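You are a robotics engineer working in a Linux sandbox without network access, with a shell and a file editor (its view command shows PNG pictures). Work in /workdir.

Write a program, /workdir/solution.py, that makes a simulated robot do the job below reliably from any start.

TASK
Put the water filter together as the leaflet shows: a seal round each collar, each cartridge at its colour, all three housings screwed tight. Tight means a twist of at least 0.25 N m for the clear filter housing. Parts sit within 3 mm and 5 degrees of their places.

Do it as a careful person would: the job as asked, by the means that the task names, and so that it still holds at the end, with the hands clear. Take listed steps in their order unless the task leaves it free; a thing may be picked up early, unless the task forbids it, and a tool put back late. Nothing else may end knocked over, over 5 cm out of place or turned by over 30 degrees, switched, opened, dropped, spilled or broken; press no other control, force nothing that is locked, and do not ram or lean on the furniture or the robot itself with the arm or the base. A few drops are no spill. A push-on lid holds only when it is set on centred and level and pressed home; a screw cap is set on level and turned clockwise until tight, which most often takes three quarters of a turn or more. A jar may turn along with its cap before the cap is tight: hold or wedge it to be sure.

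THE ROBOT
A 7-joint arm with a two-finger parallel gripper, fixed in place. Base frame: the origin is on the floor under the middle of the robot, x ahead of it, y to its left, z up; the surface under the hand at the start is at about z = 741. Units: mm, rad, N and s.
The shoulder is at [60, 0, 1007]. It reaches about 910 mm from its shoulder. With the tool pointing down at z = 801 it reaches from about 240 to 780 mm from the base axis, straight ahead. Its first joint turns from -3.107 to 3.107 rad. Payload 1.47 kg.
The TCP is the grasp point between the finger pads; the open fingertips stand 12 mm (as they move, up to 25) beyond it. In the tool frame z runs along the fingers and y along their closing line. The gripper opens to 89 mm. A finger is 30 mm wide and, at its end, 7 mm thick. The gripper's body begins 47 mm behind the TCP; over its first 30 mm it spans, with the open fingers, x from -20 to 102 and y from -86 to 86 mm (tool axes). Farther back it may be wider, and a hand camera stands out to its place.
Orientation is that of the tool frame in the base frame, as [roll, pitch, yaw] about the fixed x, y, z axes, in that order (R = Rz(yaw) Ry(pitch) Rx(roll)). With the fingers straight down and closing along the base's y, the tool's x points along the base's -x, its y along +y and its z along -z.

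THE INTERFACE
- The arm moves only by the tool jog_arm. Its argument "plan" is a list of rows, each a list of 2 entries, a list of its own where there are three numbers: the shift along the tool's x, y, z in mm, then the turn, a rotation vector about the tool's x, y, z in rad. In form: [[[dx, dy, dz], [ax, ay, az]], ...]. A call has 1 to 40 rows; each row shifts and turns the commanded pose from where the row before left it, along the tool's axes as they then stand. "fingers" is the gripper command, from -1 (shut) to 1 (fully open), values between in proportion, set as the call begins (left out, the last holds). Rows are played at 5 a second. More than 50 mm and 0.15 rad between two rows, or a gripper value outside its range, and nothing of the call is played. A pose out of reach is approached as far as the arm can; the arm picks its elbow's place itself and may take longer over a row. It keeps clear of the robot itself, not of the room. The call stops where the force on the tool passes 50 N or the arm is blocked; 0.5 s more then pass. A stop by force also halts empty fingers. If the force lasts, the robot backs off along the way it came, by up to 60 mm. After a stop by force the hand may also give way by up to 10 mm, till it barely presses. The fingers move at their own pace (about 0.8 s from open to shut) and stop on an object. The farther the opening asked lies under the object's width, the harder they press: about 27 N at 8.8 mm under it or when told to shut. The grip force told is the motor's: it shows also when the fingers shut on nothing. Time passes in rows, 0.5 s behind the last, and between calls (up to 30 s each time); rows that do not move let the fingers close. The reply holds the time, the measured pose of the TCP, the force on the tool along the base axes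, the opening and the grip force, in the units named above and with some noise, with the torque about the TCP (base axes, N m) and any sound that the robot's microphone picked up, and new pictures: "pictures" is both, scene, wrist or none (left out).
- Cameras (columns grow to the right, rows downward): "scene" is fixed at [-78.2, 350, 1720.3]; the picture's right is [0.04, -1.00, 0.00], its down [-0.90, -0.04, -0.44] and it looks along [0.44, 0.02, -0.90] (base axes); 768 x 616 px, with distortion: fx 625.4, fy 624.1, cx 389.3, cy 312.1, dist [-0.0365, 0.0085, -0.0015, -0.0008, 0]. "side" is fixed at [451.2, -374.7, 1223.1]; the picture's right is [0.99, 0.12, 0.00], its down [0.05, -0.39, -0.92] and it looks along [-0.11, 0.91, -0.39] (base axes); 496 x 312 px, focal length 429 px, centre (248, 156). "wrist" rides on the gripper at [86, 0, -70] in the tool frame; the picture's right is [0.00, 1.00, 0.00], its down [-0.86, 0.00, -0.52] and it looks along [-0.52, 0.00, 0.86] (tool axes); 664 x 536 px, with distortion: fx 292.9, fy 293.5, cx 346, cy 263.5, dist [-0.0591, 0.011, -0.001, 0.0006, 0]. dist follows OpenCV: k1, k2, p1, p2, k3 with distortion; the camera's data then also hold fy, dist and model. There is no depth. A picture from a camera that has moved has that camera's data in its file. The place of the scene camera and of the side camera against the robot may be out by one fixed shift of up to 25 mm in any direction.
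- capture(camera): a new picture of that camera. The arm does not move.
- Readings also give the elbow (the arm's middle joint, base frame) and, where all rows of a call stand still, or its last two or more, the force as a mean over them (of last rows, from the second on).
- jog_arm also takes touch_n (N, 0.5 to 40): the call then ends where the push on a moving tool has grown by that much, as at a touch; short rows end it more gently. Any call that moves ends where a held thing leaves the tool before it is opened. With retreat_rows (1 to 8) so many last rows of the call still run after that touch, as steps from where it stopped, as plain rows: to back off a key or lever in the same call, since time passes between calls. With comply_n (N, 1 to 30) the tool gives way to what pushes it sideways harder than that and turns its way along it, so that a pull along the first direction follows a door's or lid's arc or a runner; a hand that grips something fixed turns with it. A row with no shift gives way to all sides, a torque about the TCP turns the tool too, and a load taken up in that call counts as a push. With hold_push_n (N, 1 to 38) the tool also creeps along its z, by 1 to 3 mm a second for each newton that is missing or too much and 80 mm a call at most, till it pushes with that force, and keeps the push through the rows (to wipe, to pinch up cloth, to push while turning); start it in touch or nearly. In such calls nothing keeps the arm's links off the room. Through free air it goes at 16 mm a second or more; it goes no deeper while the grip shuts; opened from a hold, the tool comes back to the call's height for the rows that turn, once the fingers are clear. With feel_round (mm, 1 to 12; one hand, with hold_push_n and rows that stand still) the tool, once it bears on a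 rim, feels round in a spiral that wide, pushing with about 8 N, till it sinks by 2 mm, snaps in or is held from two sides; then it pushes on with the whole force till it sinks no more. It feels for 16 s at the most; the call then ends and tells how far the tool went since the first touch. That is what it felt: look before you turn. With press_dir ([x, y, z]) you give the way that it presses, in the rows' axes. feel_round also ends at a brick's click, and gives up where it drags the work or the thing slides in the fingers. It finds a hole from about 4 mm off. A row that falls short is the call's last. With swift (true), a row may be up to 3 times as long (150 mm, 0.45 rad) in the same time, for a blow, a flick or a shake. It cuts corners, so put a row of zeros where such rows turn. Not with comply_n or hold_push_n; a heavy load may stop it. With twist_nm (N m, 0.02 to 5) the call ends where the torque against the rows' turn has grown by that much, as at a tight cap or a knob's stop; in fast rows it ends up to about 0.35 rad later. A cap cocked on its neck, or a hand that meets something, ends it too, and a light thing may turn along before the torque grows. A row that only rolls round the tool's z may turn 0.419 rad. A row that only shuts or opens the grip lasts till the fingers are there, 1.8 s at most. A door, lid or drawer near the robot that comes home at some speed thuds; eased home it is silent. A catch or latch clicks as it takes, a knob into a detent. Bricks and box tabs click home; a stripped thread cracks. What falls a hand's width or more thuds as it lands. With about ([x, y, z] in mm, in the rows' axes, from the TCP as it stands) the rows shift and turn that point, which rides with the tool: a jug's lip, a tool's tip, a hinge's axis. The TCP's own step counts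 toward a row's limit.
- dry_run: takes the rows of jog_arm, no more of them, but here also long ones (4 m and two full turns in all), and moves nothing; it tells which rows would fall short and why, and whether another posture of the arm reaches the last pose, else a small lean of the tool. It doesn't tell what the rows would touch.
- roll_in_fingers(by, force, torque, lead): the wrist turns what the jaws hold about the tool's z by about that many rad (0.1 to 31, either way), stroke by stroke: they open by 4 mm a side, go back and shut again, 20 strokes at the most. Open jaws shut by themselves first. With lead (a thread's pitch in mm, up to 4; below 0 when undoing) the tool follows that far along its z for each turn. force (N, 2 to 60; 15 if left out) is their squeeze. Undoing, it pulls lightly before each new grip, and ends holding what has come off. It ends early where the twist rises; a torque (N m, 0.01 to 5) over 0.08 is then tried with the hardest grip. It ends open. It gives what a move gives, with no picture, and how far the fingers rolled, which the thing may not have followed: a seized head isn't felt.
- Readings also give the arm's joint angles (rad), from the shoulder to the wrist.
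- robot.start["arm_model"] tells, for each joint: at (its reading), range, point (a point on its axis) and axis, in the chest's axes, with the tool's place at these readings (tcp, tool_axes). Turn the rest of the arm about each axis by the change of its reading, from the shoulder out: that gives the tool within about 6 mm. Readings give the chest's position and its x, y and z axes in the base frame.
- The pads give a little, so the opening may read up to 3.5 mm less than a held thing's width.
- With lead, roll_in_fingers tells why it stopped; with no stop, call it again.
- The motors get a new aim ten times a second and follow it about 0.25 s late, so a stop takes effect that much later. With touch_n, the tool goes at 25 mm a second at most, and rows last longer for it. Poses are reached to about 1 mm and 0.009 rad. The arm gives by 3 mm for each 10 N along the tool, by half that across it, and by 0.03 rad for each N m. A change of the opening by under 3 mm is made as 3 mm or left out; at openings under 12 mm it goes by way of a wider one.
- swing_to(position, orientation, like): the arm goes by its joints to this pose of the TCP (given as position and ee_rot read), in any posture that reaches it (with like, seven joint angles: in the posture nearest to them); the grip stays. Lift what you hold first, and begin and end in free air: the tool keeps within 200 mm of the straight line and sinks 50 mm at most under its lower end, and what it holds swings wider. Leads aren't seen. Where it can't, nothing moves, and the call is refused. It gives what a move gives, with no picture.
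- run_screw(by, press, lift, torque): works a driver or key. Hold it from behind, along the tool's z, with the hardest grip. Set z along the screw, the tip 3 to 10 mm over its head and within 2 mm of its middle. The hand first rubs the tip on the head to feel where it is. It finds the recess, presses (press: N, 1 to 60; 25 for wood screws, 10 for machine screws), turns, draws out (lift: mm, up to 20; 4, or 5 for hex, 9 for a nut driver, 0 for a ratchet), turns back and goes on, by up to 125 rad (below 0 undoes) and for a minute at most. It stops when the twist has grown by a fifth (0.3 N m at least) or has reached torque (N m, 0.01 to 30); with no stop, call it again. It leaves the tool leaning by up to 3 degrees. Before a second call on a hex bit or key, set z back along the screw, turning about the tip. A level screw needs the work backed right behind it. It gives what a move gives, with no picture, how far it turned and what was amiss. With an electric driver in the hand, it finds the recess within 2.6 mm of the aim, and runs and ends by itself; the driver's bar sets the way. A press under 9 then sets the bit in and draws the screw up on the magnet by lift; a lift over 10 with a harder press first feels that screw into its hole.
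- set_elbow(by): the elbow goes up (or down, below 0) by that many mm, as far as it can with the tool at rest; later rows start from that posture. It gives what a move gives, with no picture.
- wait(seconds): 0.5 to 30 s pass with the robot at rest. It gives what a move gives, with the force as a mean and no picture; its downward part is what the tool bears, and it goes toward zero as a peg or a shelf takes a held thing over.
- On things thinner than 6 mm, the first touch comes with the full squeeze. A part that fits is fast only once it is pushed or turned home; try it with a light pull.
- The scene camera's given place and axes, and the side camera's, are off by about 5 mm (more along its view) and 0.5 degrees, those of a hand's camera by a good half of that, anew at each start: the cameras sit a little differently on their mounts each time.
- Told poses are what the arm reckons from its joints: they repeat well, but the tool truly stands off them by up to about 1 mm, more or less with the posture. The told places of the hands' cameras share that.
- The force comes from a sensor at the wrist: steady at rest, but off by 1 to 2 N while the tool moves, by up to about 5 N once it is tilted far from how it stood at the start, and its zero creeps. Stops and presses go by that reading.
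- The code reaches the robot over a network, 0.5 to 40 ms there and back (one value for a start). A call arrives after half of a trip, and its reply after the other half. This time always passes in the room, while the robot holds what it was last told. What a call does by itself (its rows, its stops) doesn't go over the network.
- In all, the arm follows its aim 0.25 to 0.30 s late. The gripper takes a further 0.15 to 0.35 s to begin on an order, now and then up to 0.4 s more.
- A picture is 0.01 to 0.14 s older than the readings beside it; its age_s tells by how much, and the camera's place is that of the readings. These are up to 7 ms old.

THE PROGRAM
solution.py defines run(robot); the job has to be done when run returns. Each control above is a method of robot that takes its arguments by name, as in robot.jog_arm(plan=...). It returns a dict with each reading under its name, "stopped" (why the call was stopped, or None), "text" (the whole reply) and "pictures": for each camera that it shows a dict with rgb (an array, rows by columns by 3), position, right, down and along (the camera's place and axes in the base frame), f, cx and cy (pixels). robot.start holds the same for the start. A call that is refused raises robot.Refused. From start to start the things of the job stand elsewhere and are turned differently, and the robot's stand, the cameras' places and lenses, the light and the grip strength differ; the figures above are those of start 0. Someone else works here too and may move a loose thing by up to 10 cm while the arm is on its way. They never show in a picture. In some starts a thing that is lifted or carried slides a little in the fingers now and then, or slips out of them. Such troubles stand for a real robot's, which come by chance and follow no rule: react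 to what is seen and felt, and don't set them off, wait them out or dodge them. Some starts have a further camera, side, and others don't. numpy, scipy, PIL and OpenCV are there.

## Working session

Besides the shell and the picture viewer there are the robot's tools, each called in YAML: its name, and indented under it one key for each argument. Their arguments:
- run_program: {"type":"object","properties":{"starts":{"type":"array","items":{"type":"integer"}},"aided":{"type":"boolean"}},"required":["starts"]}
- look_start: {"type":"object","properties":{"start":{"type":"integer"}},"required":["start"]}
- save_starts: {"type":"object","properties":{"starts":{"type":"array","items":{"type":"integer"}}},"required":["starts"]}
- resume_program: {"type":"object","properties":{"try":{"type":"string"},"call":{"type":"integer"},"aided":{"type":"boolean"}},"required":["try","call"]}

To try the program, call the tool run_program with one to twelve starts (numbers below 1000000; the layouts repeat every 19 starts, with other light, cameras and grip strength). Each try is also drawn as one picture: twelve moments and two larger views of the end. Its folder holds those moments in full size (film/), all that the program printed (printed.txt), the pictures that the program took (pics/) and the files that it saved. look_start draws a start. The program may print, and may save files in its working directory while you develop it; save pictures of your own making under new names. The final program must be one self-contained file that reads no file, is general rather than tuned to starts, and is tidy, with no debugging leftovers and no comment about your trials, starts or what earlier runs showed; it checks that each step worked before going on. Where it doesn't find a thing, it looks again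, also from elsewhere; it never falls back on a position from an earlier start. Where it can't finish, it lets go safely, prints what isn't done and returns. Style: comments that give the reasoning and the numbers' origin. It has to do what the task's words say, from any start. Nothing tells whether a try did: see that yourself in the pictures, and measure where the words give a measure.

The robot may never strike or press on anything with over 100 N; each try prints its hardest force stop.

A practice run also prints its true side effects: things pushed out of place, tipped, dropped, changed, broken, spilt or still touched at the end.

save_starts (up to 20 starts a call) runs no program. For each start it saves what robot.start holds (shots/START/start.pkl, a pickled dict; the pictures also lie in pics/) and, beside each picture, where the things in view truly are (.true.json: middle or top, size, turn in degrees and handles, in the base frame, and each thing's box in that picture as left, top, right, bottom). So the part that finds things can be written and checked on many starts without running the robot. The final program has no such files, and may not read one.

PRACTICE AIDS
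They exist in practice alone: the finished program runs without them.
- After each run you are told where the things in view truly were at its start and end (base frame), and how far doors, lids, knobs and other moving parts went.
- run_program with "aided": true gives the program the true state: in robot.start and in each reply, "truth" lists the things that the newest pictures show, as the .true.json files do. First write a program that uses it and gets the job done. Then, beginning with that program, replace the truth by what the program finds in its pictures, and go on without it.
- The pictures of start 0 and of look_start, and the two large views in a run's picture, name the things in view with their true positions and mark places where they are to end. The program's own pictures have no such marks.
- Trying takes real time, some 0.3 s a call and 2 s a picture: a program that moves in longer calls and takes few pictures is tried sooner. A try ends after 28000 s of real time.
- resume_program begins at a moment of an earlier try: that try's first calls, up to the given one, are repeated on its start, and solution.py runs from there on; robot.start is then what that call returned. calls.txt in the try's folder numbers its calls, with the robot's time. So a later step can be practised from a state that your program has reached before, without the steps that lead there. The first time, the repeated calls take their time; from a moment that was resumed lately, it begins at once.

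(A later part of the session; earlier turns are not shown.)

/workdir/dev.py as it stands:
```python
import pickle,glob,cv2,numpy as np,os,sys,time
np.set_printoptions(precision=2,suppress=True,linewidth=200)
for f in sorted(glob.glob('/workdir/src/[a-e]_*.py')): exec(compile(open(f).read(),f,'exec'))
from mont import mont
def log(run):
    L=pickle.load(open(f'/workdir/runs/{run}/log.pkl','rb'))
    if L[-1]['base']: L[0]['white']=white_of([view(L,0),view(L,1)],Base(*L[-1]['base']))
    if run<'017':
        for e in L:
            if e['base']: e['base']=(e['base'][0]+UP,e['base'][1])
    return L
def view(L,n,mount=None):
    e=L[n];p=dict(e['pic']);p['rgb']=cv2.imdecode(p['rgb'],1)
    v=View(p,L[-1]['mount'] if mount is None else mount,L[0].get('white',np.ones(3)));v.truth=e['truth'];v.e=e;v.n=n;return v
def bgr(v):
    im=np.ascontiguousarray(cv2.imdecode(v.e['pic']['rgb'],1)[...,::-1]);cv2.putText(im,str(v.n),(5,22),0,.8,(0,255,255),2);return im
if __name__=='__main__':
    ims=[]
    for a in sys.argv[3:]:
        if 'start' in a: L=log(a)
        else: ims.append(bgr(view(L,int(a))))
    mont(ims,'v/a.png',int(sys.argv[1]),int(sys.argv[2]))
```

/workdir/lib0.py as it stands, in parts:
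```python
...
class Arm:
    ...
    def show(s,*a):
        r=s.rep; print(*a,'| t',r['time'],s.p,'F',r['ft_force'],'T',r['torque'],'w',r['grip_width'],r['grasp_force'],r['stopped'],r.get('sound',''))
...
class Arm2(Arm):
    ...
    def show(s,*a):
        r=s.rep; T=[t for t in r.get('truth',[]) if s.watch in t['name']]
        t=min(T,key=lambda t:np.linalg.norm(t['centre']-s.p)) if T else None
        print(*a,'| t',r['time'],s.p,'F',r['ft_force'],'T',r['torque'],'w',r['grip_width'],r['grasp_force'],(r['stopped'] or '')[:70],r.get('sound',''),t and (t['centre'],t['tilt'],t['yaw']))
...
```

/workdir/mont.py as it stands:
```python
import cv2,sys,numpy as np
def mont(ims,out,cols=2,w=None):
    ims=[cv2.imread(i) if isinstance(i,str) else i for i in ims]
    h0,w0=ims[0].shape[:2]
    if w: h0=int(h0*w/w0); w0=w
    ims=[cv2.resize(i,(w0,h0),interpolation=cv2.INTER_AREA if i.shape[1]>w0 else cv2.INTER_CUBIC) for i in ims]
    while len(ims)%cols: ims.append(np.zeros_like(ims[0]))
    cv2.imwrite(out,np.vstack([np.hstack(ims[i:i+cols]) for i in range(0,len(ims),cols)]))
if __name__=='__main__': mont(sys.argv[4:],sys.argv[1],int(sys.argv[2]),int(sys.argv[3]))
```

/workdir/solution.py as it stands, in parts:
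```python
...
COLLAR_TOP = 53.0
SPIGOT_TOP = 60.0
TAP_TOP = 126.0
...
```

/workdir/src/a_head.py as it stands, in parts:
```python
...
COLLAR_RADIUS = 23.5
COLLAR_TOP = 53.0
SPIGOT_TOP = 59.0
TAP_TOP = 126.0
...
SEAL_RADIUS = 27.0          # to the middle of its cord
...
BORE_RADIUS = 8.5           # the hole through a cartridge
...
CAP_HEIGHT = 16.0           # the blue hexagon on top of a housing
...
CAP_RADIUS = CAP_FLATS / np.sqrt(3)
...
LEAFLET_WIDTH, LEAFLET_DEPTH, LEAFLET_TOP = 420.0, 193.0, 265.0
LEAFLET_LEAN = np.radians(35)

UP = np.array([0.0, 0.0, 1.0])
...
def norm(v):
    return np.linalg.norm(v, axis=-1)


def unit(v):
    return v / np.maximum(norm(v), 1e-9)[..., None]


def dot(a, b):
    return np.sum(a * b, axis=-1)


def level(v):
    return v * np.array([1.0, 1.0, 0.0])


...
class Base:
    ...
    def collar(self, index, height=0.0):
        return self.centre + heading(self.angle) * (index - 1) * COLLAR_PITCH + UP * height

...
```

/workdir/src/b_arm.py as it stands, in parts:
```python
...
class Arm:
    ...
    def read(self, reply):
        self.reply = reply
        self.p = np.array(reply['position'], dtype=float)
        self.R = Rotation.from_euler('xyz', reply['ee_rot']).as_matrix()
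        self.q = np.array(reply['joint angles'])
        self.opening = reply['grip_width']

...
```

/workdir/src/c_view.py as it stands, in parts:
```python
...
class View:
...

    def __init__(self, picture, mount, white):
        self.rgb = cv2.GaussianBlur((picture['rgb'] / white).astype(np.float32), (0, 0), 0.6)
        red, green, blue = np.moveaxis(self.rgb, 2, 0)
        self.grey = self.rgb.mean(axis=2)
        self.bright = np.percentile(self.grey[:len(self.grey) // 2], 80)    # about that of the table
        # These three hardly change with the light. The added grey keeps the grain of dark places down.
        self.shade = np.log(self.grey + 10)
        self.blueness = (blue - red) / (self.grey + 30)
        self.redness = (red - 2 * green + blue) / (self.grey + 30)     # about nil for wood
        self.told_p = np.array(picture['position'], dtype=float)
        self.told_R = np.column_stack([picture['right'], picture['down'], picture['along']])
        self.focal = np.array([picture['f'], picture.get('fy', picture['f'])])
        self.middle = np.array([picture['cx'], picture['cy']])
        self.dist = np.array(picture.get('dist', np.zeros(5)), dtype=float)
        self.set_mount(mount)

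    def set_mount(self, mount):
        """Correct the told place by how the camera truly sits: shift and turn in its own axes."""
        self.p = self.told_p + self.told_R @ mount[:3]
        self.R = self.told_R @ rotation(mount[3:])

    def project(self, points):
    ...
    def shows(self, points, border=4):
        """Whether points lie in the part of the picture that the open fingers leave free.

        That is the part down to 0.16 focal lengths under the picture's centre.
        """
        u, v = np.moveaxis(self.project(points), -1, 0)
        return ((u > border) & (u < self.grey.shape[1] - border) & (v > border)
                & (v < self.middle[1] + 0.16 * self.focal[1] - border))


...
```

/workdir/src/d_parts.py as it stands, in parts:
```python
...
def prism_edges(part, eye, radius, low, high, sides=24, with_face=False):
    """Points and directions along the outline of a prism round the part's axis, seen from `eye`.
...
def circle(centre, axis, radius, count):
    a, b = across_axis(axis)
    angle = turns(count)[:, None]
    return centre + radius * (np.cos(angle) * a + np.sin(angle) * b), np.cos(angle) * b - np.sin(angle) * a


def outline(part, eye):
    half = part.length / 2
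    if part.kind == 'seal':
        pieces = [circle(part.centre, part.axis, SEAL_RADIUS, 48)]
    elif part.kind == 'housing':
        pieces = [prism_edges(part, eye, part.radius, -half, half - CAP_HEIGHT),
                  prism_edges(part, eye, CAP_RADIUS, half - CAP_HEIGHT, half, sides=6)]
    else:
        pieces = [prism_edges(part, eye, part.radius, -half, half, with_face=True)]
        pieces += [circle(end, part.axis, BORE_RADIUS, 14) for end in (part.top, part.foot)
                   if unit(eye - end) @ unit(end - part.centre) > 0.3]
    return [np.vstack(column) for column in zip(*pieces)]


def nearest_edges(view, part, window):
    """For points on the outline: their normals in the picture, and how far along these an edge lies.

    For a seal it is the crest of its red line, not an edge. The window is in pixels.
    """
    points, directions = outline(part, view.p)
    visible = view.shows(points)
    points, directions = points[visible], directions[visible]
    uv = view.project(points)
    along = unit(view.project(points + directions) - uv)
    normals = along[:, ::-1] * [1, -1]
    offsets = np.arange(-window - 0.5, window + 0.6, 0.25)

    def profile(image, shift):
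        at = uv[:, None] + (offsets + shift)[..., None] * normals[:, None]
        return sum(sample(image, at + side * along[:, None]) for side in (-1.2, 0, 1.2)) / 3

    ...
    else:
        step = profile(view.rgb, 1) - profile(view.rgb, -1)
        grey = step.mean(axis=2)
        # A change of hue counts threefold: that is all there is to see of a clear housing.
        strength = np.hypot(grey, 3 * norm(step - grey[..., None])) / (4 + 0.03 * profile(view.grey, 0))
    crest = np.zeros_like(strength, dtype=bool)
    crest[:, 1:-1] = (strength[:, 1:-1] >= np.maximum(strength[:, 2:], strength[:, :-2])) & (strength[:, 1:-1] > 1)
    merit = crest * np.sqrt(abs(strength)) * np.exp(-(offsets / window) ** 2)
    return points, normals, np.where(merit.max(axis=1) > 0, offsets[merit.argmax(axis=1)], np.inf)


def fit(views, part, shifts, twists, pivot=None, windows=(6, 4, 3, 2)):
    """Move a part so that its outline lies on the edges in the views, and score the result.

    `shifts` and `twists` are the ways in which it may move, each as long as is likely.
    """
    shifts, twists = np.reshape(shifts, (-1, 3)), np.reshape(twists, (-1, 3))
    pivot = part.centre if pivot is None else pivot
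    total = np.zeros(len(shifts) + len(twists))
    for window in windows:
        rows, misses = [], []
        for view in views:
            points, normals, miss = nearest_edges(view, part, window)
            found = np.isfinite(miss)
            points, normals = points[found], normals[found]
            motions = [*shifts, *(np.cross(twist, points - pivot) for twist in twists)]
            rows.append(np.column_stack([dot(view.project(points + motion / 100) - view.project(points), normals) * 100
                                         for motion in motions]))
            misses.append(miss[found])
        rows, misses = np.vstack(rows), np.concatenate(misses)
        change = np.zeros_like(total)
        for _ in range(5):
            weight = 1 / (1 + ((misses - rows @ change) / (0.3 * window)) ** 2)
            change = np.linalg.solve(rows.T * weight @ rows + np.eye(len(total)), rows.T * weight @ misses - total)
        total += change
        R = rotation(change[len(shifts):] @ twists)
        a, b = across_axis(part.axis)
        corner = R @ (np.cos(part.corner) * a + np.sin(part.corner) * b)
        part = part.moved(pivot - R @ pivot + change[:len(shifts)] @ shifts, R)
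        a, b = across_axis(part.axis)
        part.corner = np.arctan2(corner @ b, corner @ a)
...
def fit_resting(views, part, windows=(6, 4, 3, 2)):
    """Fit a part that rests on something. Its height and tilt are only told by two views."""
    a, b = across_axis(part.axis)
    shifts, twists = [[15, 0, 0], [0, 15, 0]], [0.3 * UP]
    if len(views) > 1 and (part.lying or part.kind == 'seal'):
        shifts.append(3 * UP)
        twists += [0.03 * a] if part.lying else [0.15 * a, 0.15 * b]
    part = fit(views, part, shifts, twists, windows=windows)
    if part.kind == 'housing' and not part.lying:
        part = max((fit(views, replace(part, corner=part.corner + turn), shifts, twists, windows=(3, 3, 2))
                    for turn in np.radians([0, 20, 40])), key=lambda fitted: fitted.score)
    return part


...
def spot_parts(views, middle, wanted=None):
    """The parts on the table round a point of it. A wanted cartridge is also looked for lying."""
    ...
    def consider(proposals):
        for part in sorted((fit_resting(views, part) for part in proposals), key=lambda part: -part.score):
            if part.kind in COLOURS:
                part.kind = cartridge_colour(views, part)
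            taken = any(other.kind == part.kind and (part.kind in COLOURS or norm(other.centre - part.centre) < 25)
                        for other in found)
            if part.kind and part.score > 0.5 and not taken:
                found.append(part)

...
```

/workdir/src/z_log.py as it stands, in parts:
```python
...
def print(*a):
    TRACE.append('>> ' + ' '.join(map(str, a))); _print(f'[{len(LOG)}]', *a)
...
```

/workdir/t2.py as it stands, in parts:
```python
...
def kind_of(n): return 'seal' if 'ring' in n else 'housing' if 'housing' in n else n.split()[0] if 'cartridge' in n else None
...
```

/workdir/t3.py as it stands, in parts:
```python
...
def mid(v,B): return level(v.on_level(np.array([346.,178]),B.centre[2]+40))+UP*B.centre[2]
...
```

View /workdir/v/a.png

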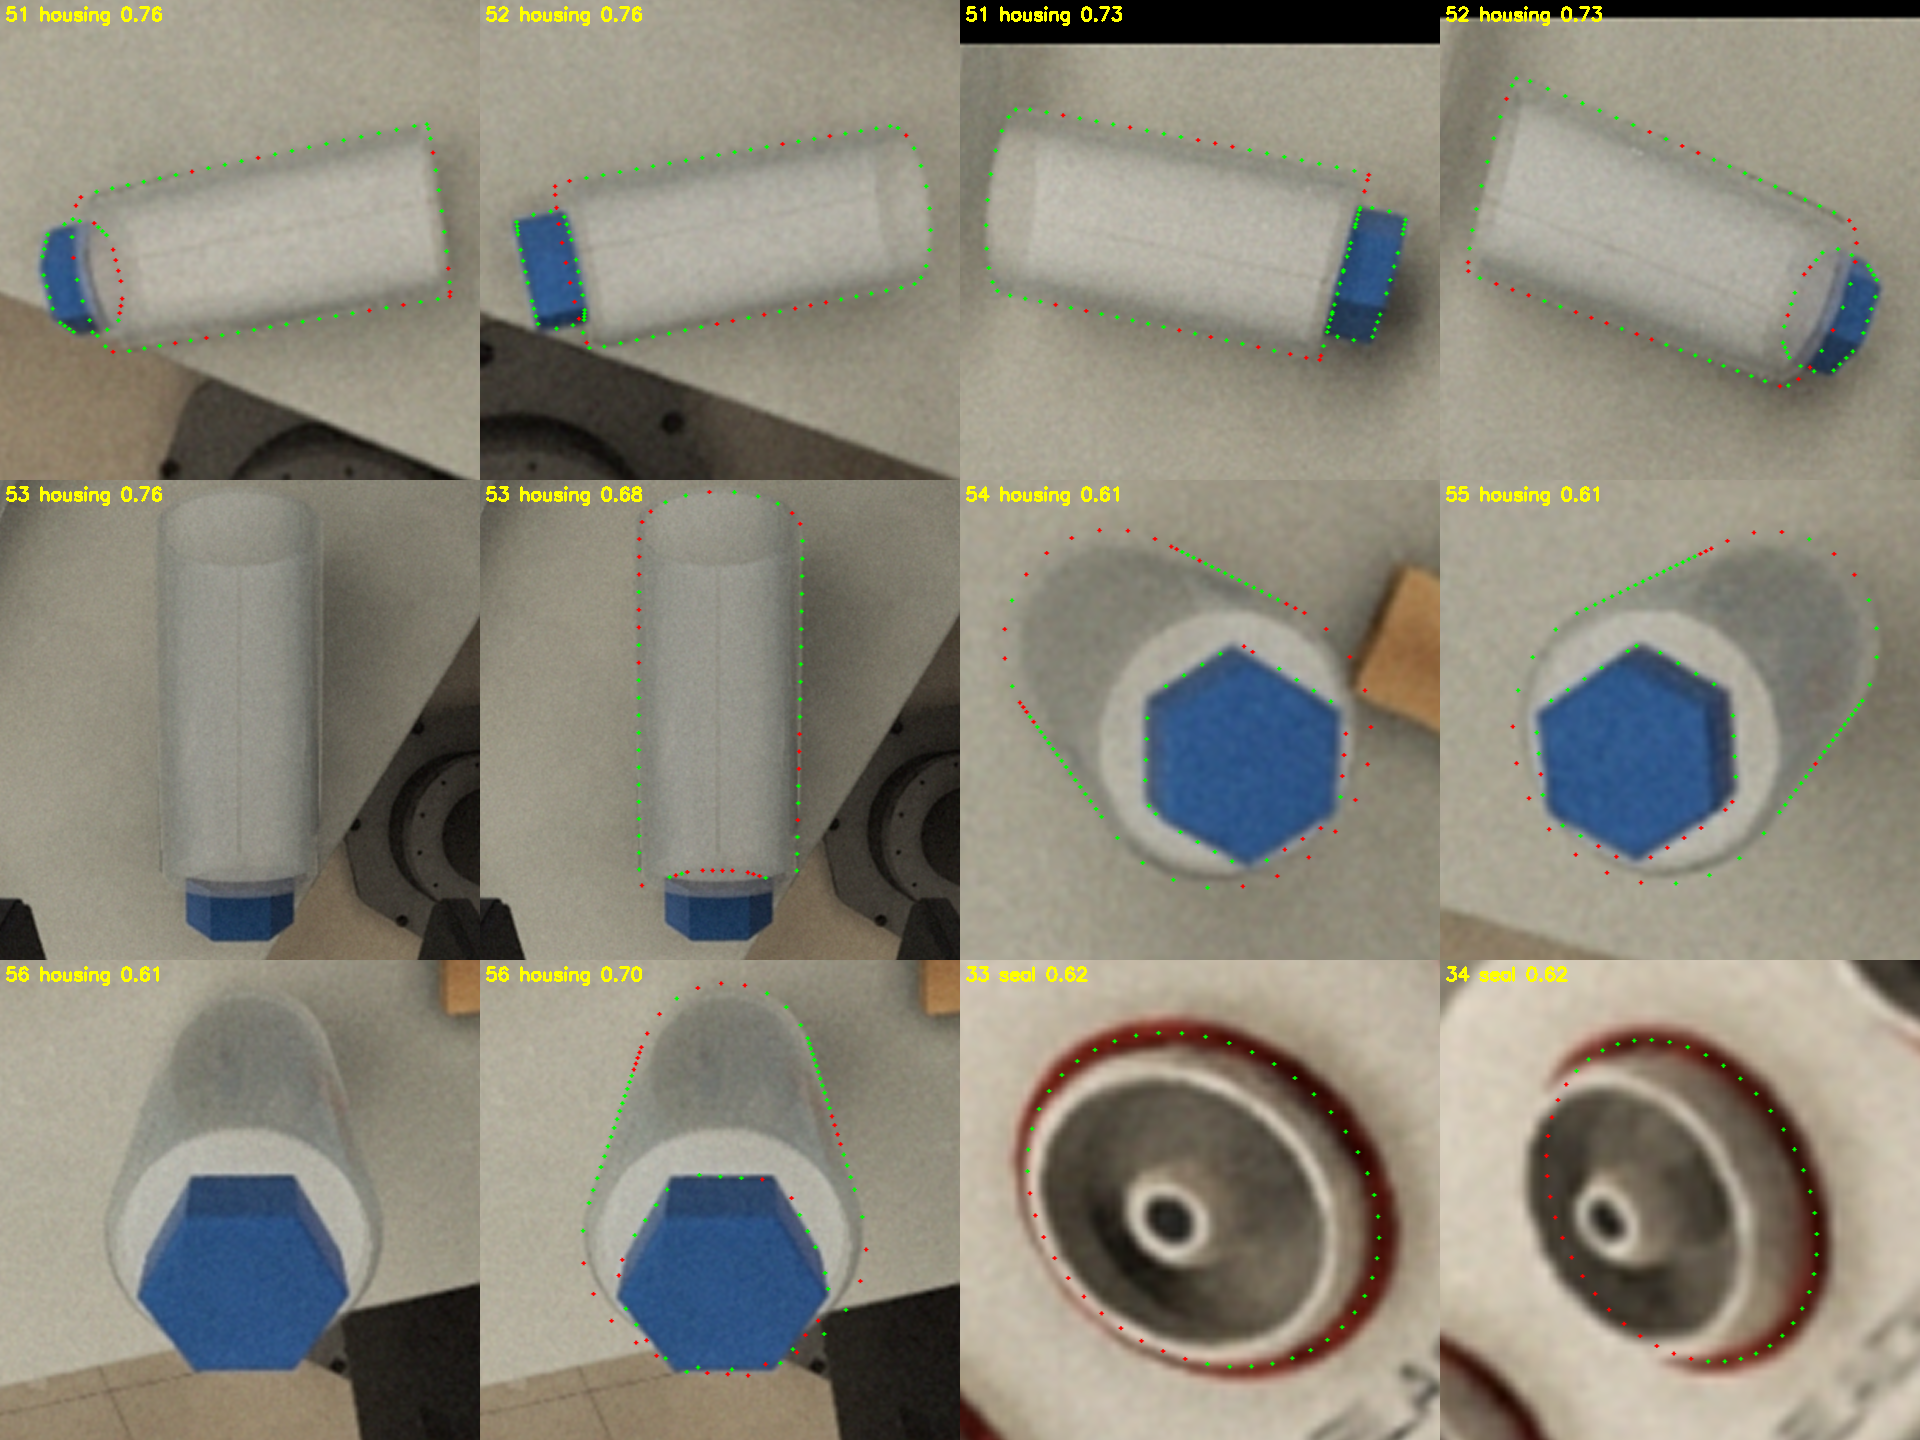

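```bash
cd /workdir && python3 dev.py 3 600 016_start13 17 18 19 36 42 47 48 57 58
```

```text
(no output)
```

View /workdir/v/a.png

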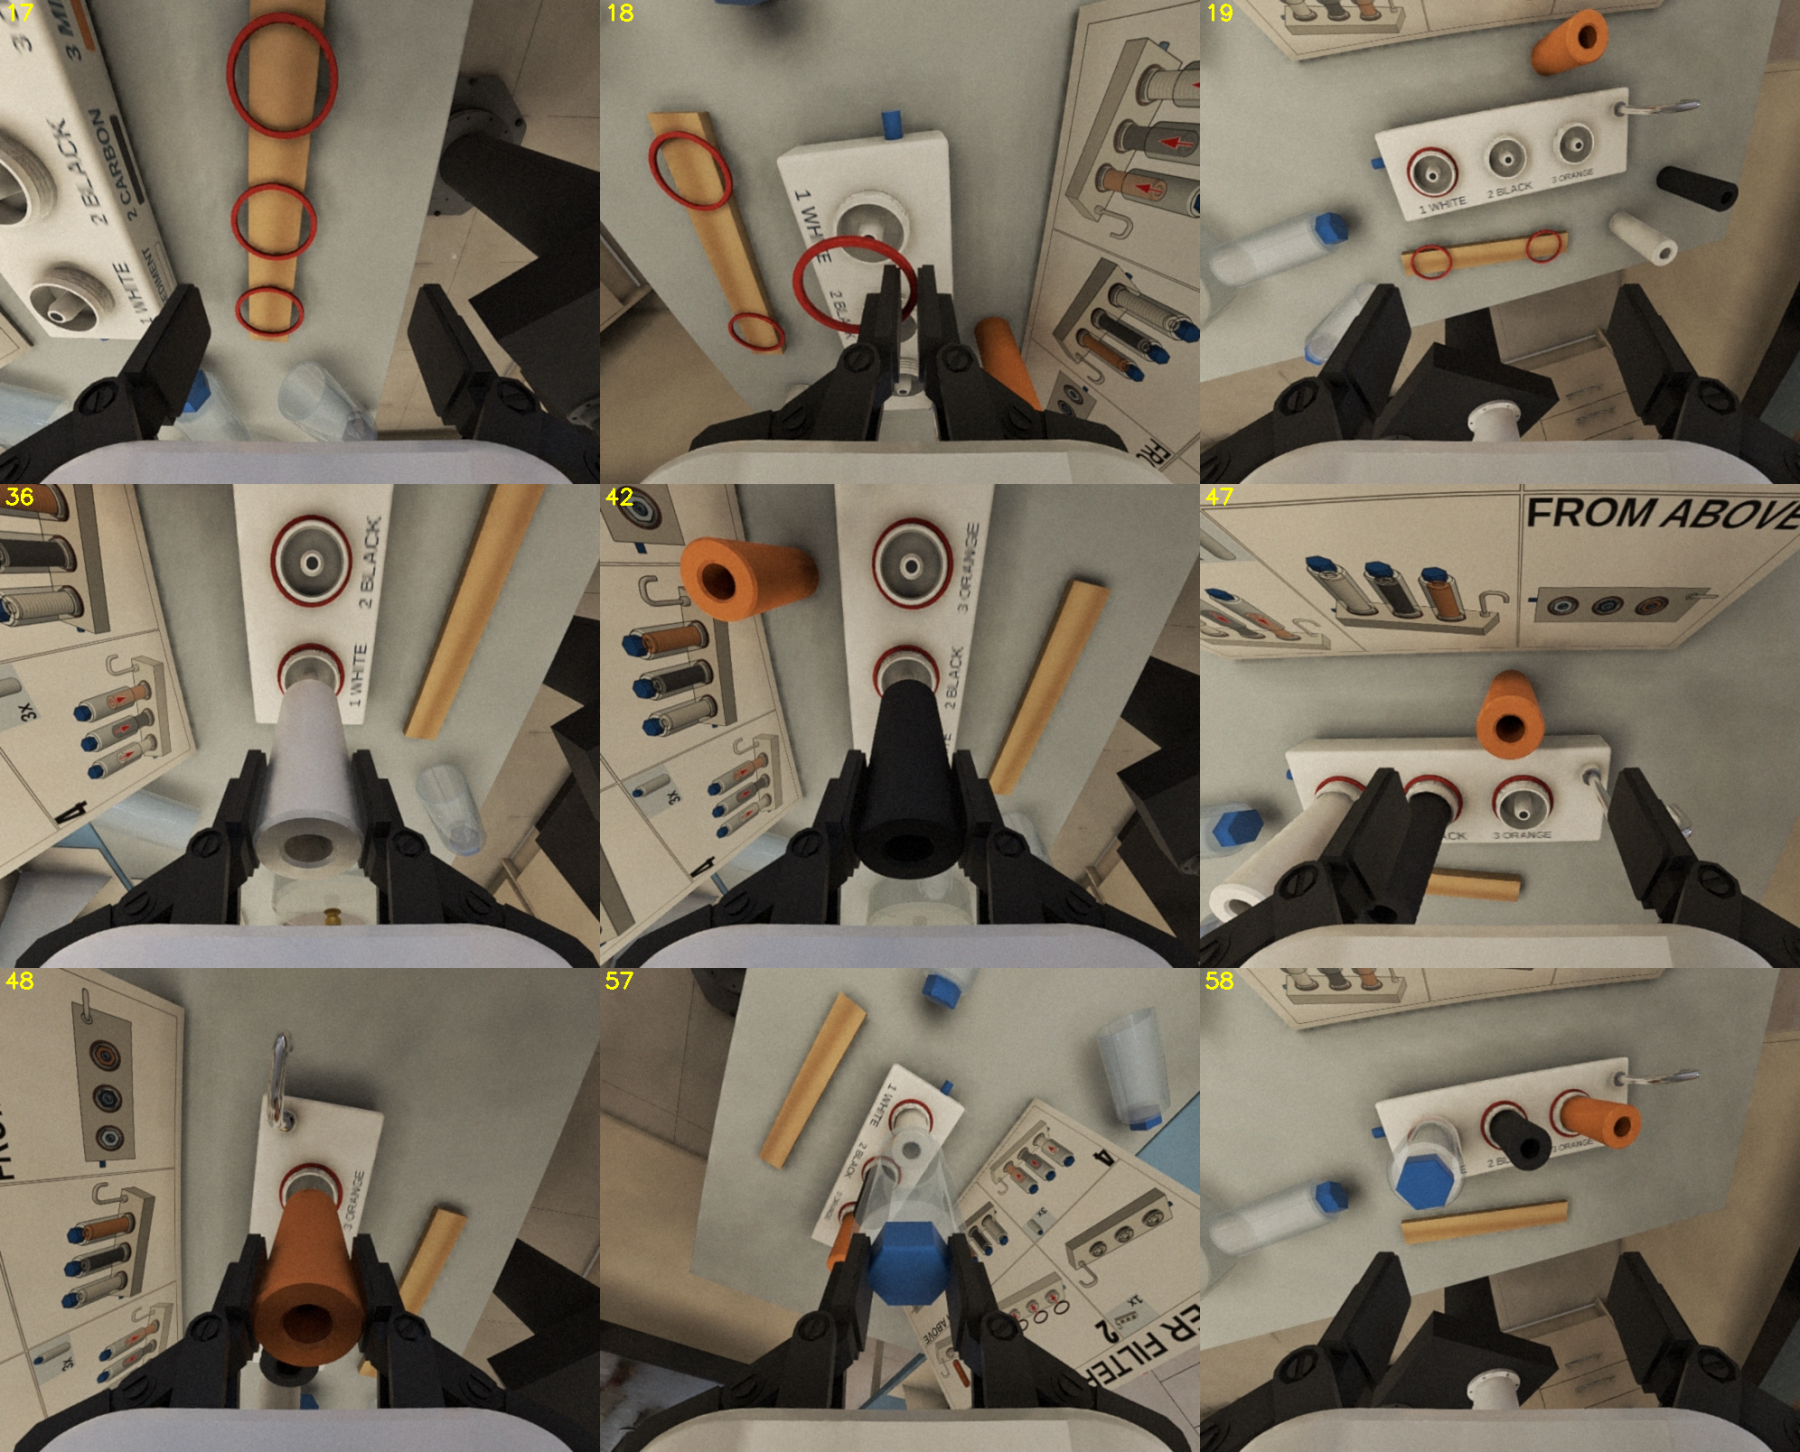

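```bash
cd /workdir && python3 - <<'E'
s=open('src/a_head.py').read()
s=s.replace("SPIGOT_TOP = 59.0","SPIGOT_TOP = 60.0").replace("np.radians(35)","np.radians(35)")
open('src/a_head.py','w').write(s)
s=open('dev.py').read()
s=s.replace("""    if run<'017':
        for e in L:
            if e['base']: e['base']=(e['base'][0]+UP,e['base'][1])
""","").replace("v.truth=e['truth']","v.base=L[-1]['base'] and Base(*(e['base'] or L[-1]['base']));v.truth=e['truth']")
open('dev.py','w').write(s)
s=open('src/c_view.py').read()
s=s.replace("def __init__(self, picture, mount, white):\n","def __init__(self, picture, mount, white, base=None, holding=False):\n")
s=s.replace("""        self.set_mount(mount)

""","""        # The open fingers reach up to 0.16 focal lengths under the picture's centre, the gripper's
        # body to 0.66. A held part is seen between the fingers.
        self.last_row = self.middle[1] + (0.66 if holding else 0.16) * self.focal[1]
        self.base = base
        self.set_mount(mount)

""",1)
i=s.index('        """Whether points lie in the part');j=s.index('\n\n# ----',i)
s=s[:i]+'''        """Whether points lie in the part of the picture that the hand leaves free."""
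        u, v = np.moveaxis(self.project(points), -1, 0)
        return (u > border) & (u < self.grey.shape[1] - border) & (v > border) & (v < self.last_row - border)
'''+s[j:]
open('src/c_view.py','w').write(s)
s=open('src/d_parts.py').read()
i=s.index('def outline');j=s.index('def nearest_edges')
s=s[:i]+'''def behind_disc(points, eye, centre, axis, radius):
    """Whether a disc hides points from the eye."""
    share = ((centre - points) @ axis) / ((eye - points) @ axis + 1e-9)
    return (share > 0) & (share < 1) & (norm(points + share[:, None] * (eye - points) - centre) < radius)


def outline(view, part):
    """Points and directions along those lines of a part that the view should show."""
    half, eye = part.length / 2, view.p
    if part.kind == 'seal':
        points, directions = circle(part.centre, part.axis, SEAL_RADIUS, 48)
        hidden = np.any([behind_disc(points, eye, view.base.collar(index, COLLAR_TOP), UP, COLLAR_RADIUS + 1.5)
                         for index in range(3)], axis=0)
    elif part.kind == 'housing':
        shoulder = half - CAP_HEIGHT    # it is rounded off over 4 mm
        points, directions = map(np.vstack, zip(prism_edges(part, eye, part.radius, -half, shoulder - 4),
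                                                prism_edges(part, eye, CAP_RADIUS, shoulder, half, sides=6)))
        hidden = behind_disc(points, eye, part.centre + (shoulder - 1) * part.axis, part.axis, part.radius - 2)
    else:
        pieces = [prism_edges(part, eye, part.radius, -half, half, with_face=True)]
        pieces += [circle(end, part.axis, BORE_RADIUS, 14) for end in (part.top, part.foot)
                   if unit(eye - end) @ unit(end - part.centre) > 0.3]
        points, directions = map(np.vstack, zip(*pieces))
        hidden = np.zeros(len(points), dtype=bool)
    visible = view.shows(points) & ~hidden
    return points[visible], directions[visible]


'''+s[j:]
s=s.replace("""    points, directions = outline(part, view.p)
    visible = view.shows(points)
    points, directions = points[visible], directions[visible]
""","    points, directions = outline(view, part)\n")
s=s.replace("for side in (-1.2, 0, 1.2)) / 3","for side in (-2, -1, 0, 1, 2)) / 5")
s=s.replace("    return points, normals, np.where(merit.max(axis=1) > 0, offsets[merit.argmax(axis=1)], np.inf)","""    best = merit.max(axis=1)
    return points, normals, np.where(best > 0, offsets[merit.argmax(axis=1)], np.inf), np.minimum(best, 3) ** 2 / 4""")
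s=s.replace('''their normals in the picture, and how far along these an edge lies.

    For a seal''','''their normals in the picture, how far along these an edge lies,
    and how clear that edge is.

    For a seal''')
s=s.replace("rows, misses = [], []","rows, misses, trust = [], [], []").replace("points, normals, miss = nearest","points, normals, miss, clearness = nearest")
s=s.replace("""            misses.append(miss[found])
        rows, misses = np.vstack(rows), np.concatenate(misses)""","""            misses.append(miss[found])
            trust.append(clearness[found])
        rows, misses, trust = map(np.concatenate, (rows, misses, trust))""").replace("weight = 1 / (1 +","weight = trust / (1 +")
s=s.replace("""    if part.kind == 'housing' and not part.lying:
        part = max((fit(views, replace(part, corner=part.corner + turn), shifts, twists, windows=(3, 3, 2))""","""    if part.kind == 'housing':
        twists.append(0.3 * part.axis)
        part = max((fit(views, replace(part, corner=part.corner + turn), shifts, twists, windows=windows[-3:])""")
s=s.replace("part.score > 0.5","part.score > 0.45")
open('src/d_parts.py','w').write(s)
s=open('t3.py').read().replace("P,N,m=","P,N,m,_=");open('t3.py','w').write(s)
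E
cat > t4.py <<'E'
from t3 import *
from collections import defaultdict
D=defaultdict(list)
for run in ['016_start13','016_start3','016_start6']:
    L=log(run);B=Base(*L[-1]['base']);print(L[-1]['mount'][:3],np.degrees(L[-1]['mount'][3:]))
    for i,e in enumerate(L):
        if e['by'][0]!='confirm' or i>66: continue
        vs=[view(L,i-2),view(L,i-1)];v=view(L,i);p,R=e['pose']
        F=spot_parts(vs,mid(vs[0],B));a=min(F,key=lambda f:norm(np.cross(f.centre-p,R[:,2]))+.3*norm(f.top-p));b=fit_resting([v],a)
        t=min([t for t in v.truth if kind_of(t['name'])==a.kind],key=lambda t:norm(t['centre']-a.centre))
        print(i,a.kind,a.lying,'%.2f %.2f'%(a.score,b.score),a.centre-t['centre'],b.centre-t['centre'],'tool',R.T@level(b.centre-t['centre']))
        for v in [v]:
            P,N,m,_=nearest_edges(v,b,4);h=(P-b.centre)@b.axis;rad=P-b.centre-h[:,None]*b.axis
            g=dot(v.project(P+unit(rad))-v.project(P),N);k=dot(v.project(P+b.axis)-v.project(P),N)
            for r_,h_,g_,k_,m_ in zip(norm(rad),h,g,k,m):
                if np.isfinite(m_): D[a.kind,a.lying,int(round(r_/10)), (int(round(h_)) if abs(k_)>.02 else 'side')].append((g_,k_,m_))
for k,d in sorted(D.items(),key=str):
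    d=np.array(d);print(k,len(d),np.linalg.lstsq(d[:,:2],d[:,2],rcond=.05)[0])
E
python3 t4.py
```

```text
[ 1.15 -0.99  1.1 ] [ 0.05  0.41 -0.05]
17 seal False 1.00 1.00 [-0.37 -0.52 -1.63] [-0.8   1.   -1.63] tool [-1.27 -0.15 -0.  ]
23 seal False 1.00 0.79 [-0.   -0.13 -0.86] [-0.35  0.18 -0.86] tool [-0.12 -0.38 -0.  ]
29 seal False 1.00 0.67 [-0.52  0.14 -1.29] [-0.83  0.17 -1.29] tool [-0.76 -0.38  0.  ]
35 white False 0.87 0.98 [ 0.32  0.09 -0.81] [ 0.46  0.01 -0.81] tool [0.41 0.19 0.  ]
41 black False 0.95 0.93 [ 0.4   0.26 -0.81] [ 0.51 -0.26 -0.81] tool [ 0.33 -0.47 -0.  ]
47 orange False 0.95 0.98 [ 0.26  0.28 -0.81] [ 0.89  0.75 -0.81] tool [1.13 0.09 0.25]
53 housing True 0.82 0.85 [ 1.41 -0.41 -2.21] [ 2.88 -1.16 -2.2 ] tool [2.78 0.47 1.3 ]
56 housing False 0.68 0.81 [ 0.29  0.2  -1.31] [ 0.47  0.22 -1.31] tool [0.52 0.06 0.  ]
62 housing True 0.61 0.82 [-0.57  1.79 -1.63] [-0.9   1.16 -1.62] tool [1.34 0.39 0.43]
65 housing False 0.57 0.83 [ 0.26  0.06 -1.31] [ 0.01 -0.02 -1.31] tool [-0.02  0.   -0.  ]
[-0.97 -2.54  1.81] [-0.12  0.45 -0.17]
19 seal False 1.00 0.60 [-0.85  0.11 -2.29] [-1.04  0.04 -2.29] tool [-0.88 -0.55 -0.  ]
25 seal False 1.00 0.69 [-0.43  0.1  -1.37] [-0.08  0.64 -1.37] tool [ 0.25 -0.6  -0.  ]
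31 seal False 1.00 0.73 [-0.16 -0.24 -2.03] [-0.29 -0.41 -2.03] tool [-0.47 -0.17 -0.  ]
37 white False 0.96 0.99 [-0.39  0.93 -1.21] [-0.1   1.24 -1.21] tool [ 0.08 -1.24  0.01]
43 black False 0.92 0.88 [-0.58  0.36 -1.21] [ 0.28  0.24 -1.21] tool [-0.11 -0.35 -0.  ]
49 orange False 0.98 0.95 [ 0.43  0.91 -1.21] [ 0.37  1.16 -1.21] tool [ 0.96 -0.62  0.42]
55 housing True 0.57 0.10 [43.97 -2.83 -2.84] [52.1   1.22 -2.92] tool [ 37.74  33.8  -12.22]
58 housing True 0.65 0.67 [-0.58 -0.66 -2.3 ] [-0.33  0.05 -2.3 ] tool [ 0.28 -0.13  0.13]
61 housing True 0.60 0.71 [-0.99  0.32 -0.9 ] [-1.12 -0.25 -0.89] tool [ 0.75 -0.8   0.35]
64 housing True 0.62 0.76 [-1.34 -0.01 -1.53] [-0.84 -0.75 -1.52] tool [ 0.3  -1.08  0.14]
[-2.83 -1.91 -1.54] [-0.06  0.19  0.01]
17 seal False 1.00 0.90 [-0.56 -0.23 -2.4 ] [-1.39  0.16 -2.4 ] tool [-1.29  0.56 -0.  ]
23 seal False 1.00 0.56 [-0.51 -0.1  -2.46] [-0.52 -0.39 -2.46] tool [-0.65  0.08 -0.  ]
29 seal False 1.00 0.73 [-0.32  0.1  -1.82] [ 0.17 -0.45 -1.82] tool [-0.48  0.05 -0.  ]
35 white False 0.85 1.00 [ 0.11  1.64 -0.8 ] [-0.27  1.44 -0.8 ] tool [ 1.45  0.16 -0.  ]
41 black False 0.88 0.70 [-0.09  1.91 -0.8 ] [-1.15  0.97 -0.8 ] tool [-1.05 -1.07  0.01]
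47 orange False 0.86 0.90 [-0.82  1.26 -0.8 ] [ 0.16  1.12 -0.8 ] tool [ 0.48 -1.01  0.1 ]
53 housing True 0.74 0.91 [-0.35 -0.56 -1.57] [-0.92 -0.08 -1.57] tool [-0.56 -0.74 -0.  ]
56 housing True 0.73 0.77 [-1.14  0.04 -1.51] [ 0.45 -0.42 -1.49] tool [-0.55 -0.11  0.26]
59 housing True 0.68 0.75 [-0.52  0.3  -1.74] [ 1.18 -0.44 -1.74] tool [-1.12  0.25  0.52]
62 housing True 0.70 0.84 [-0.8   0.6  -1.76] [ 0.85  0.44 -1.76] tool [-0.44  0.83  0.2 ]
65 housing True 0.74 0.74 [-0.75  0.41 -2.4 ] [ 1.63 -1.07 -2.4 ] tool [-1.77 -0.05  0.82]
('black', np.False_, 1, 'side') 1 [-0.26  0.  ]
('black', np.False_, 1, 55) 41 [-0.12 -1.14]
('black', np.False_, 2, 'side') 110 [-0.21  0.  ]
('black', np.False_, 2, -55) 30 [-0.25  1.  ]
('black', np.False_, 2, 55) 53 [-0.34 -0.21]
('housing', np.False_, 2, 'side') 8 [-0.6  0. ]
('housing', np.False_, 2, 53) 12 [-0.44 -0.72]
('housing', np.False_, 2, 54) 12 [-0.52 -0.81]
('housing', np.False_, 2, 69) 12 [-0.85  0.68]
('housing', np.False_, 2, 70) 12 [-0.21 -0.31]
('housing', np.False_, 3, 'side') 74 [-0.28  0.  ]
('housing', np.False_, 3, -69) 5 [0.52 7.46]
('housing', np.False_, 3, -70) 8 [-1.83 -2.15]
('housing', np.False_, 3, 49) 8 [ 0.55 -4.52]
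('housing', np.False_, 3, 50) 8 [ 0.86 -3.35]
('housing', np.True_, 2, 'side') 22 [-0.19  0.  ]
('housing', np.True_, 2, 69) 28 [-0.6   0.42]
('housing', np.True_, 2, 70) 52 [-0.31  0.18]
('housing', np.True_, 3, 'side') 269 [ 0.06 -0.  ]
('housing', np.True_, 3, -69) 55 [ 0.18 -0.2 ]
('housing', np.True_, 3, -70) 43 [-0.05 -0.53]
('housing', np.True_, 3, 49) 41 [-0.25  0.64]
('housing', np.True_, 3, 50) 36 [-0.27  0.83]
('orange', np.False_, 1, 'side') 1 [-0.75 -0.  ]
('orange', np.False_, 1, 55) 41 [-0.55  1.16]
('orange', np.False_, 2, 'side') 116 [-0.13  0.  ]
('orange', np.False_, 2, -55) 17 [-0.85  0.08]
('orange', np.False_, 2, 55) 66 [ 0.09 -0.5 ]
('seal', np.False_, 3, 'side') 6 [ 0.12 -0.  ]
('seal', np.False_, 3, 0) 426 [0.41 1.35]
('white', np.False_, 1, 'side') 2 [-0.32 -0.  ]
('white', np.False_, 1, 55) 40 [-0.38 -0.09]
('white', np.False_, 2, 'side') 110 [ 0.17 -0.  ]
('white', np.False_, 2, -55) 30 [0.18 3.63]
('white', np.False_, 2, 55) 65 [ 0.23 -0.56]
```

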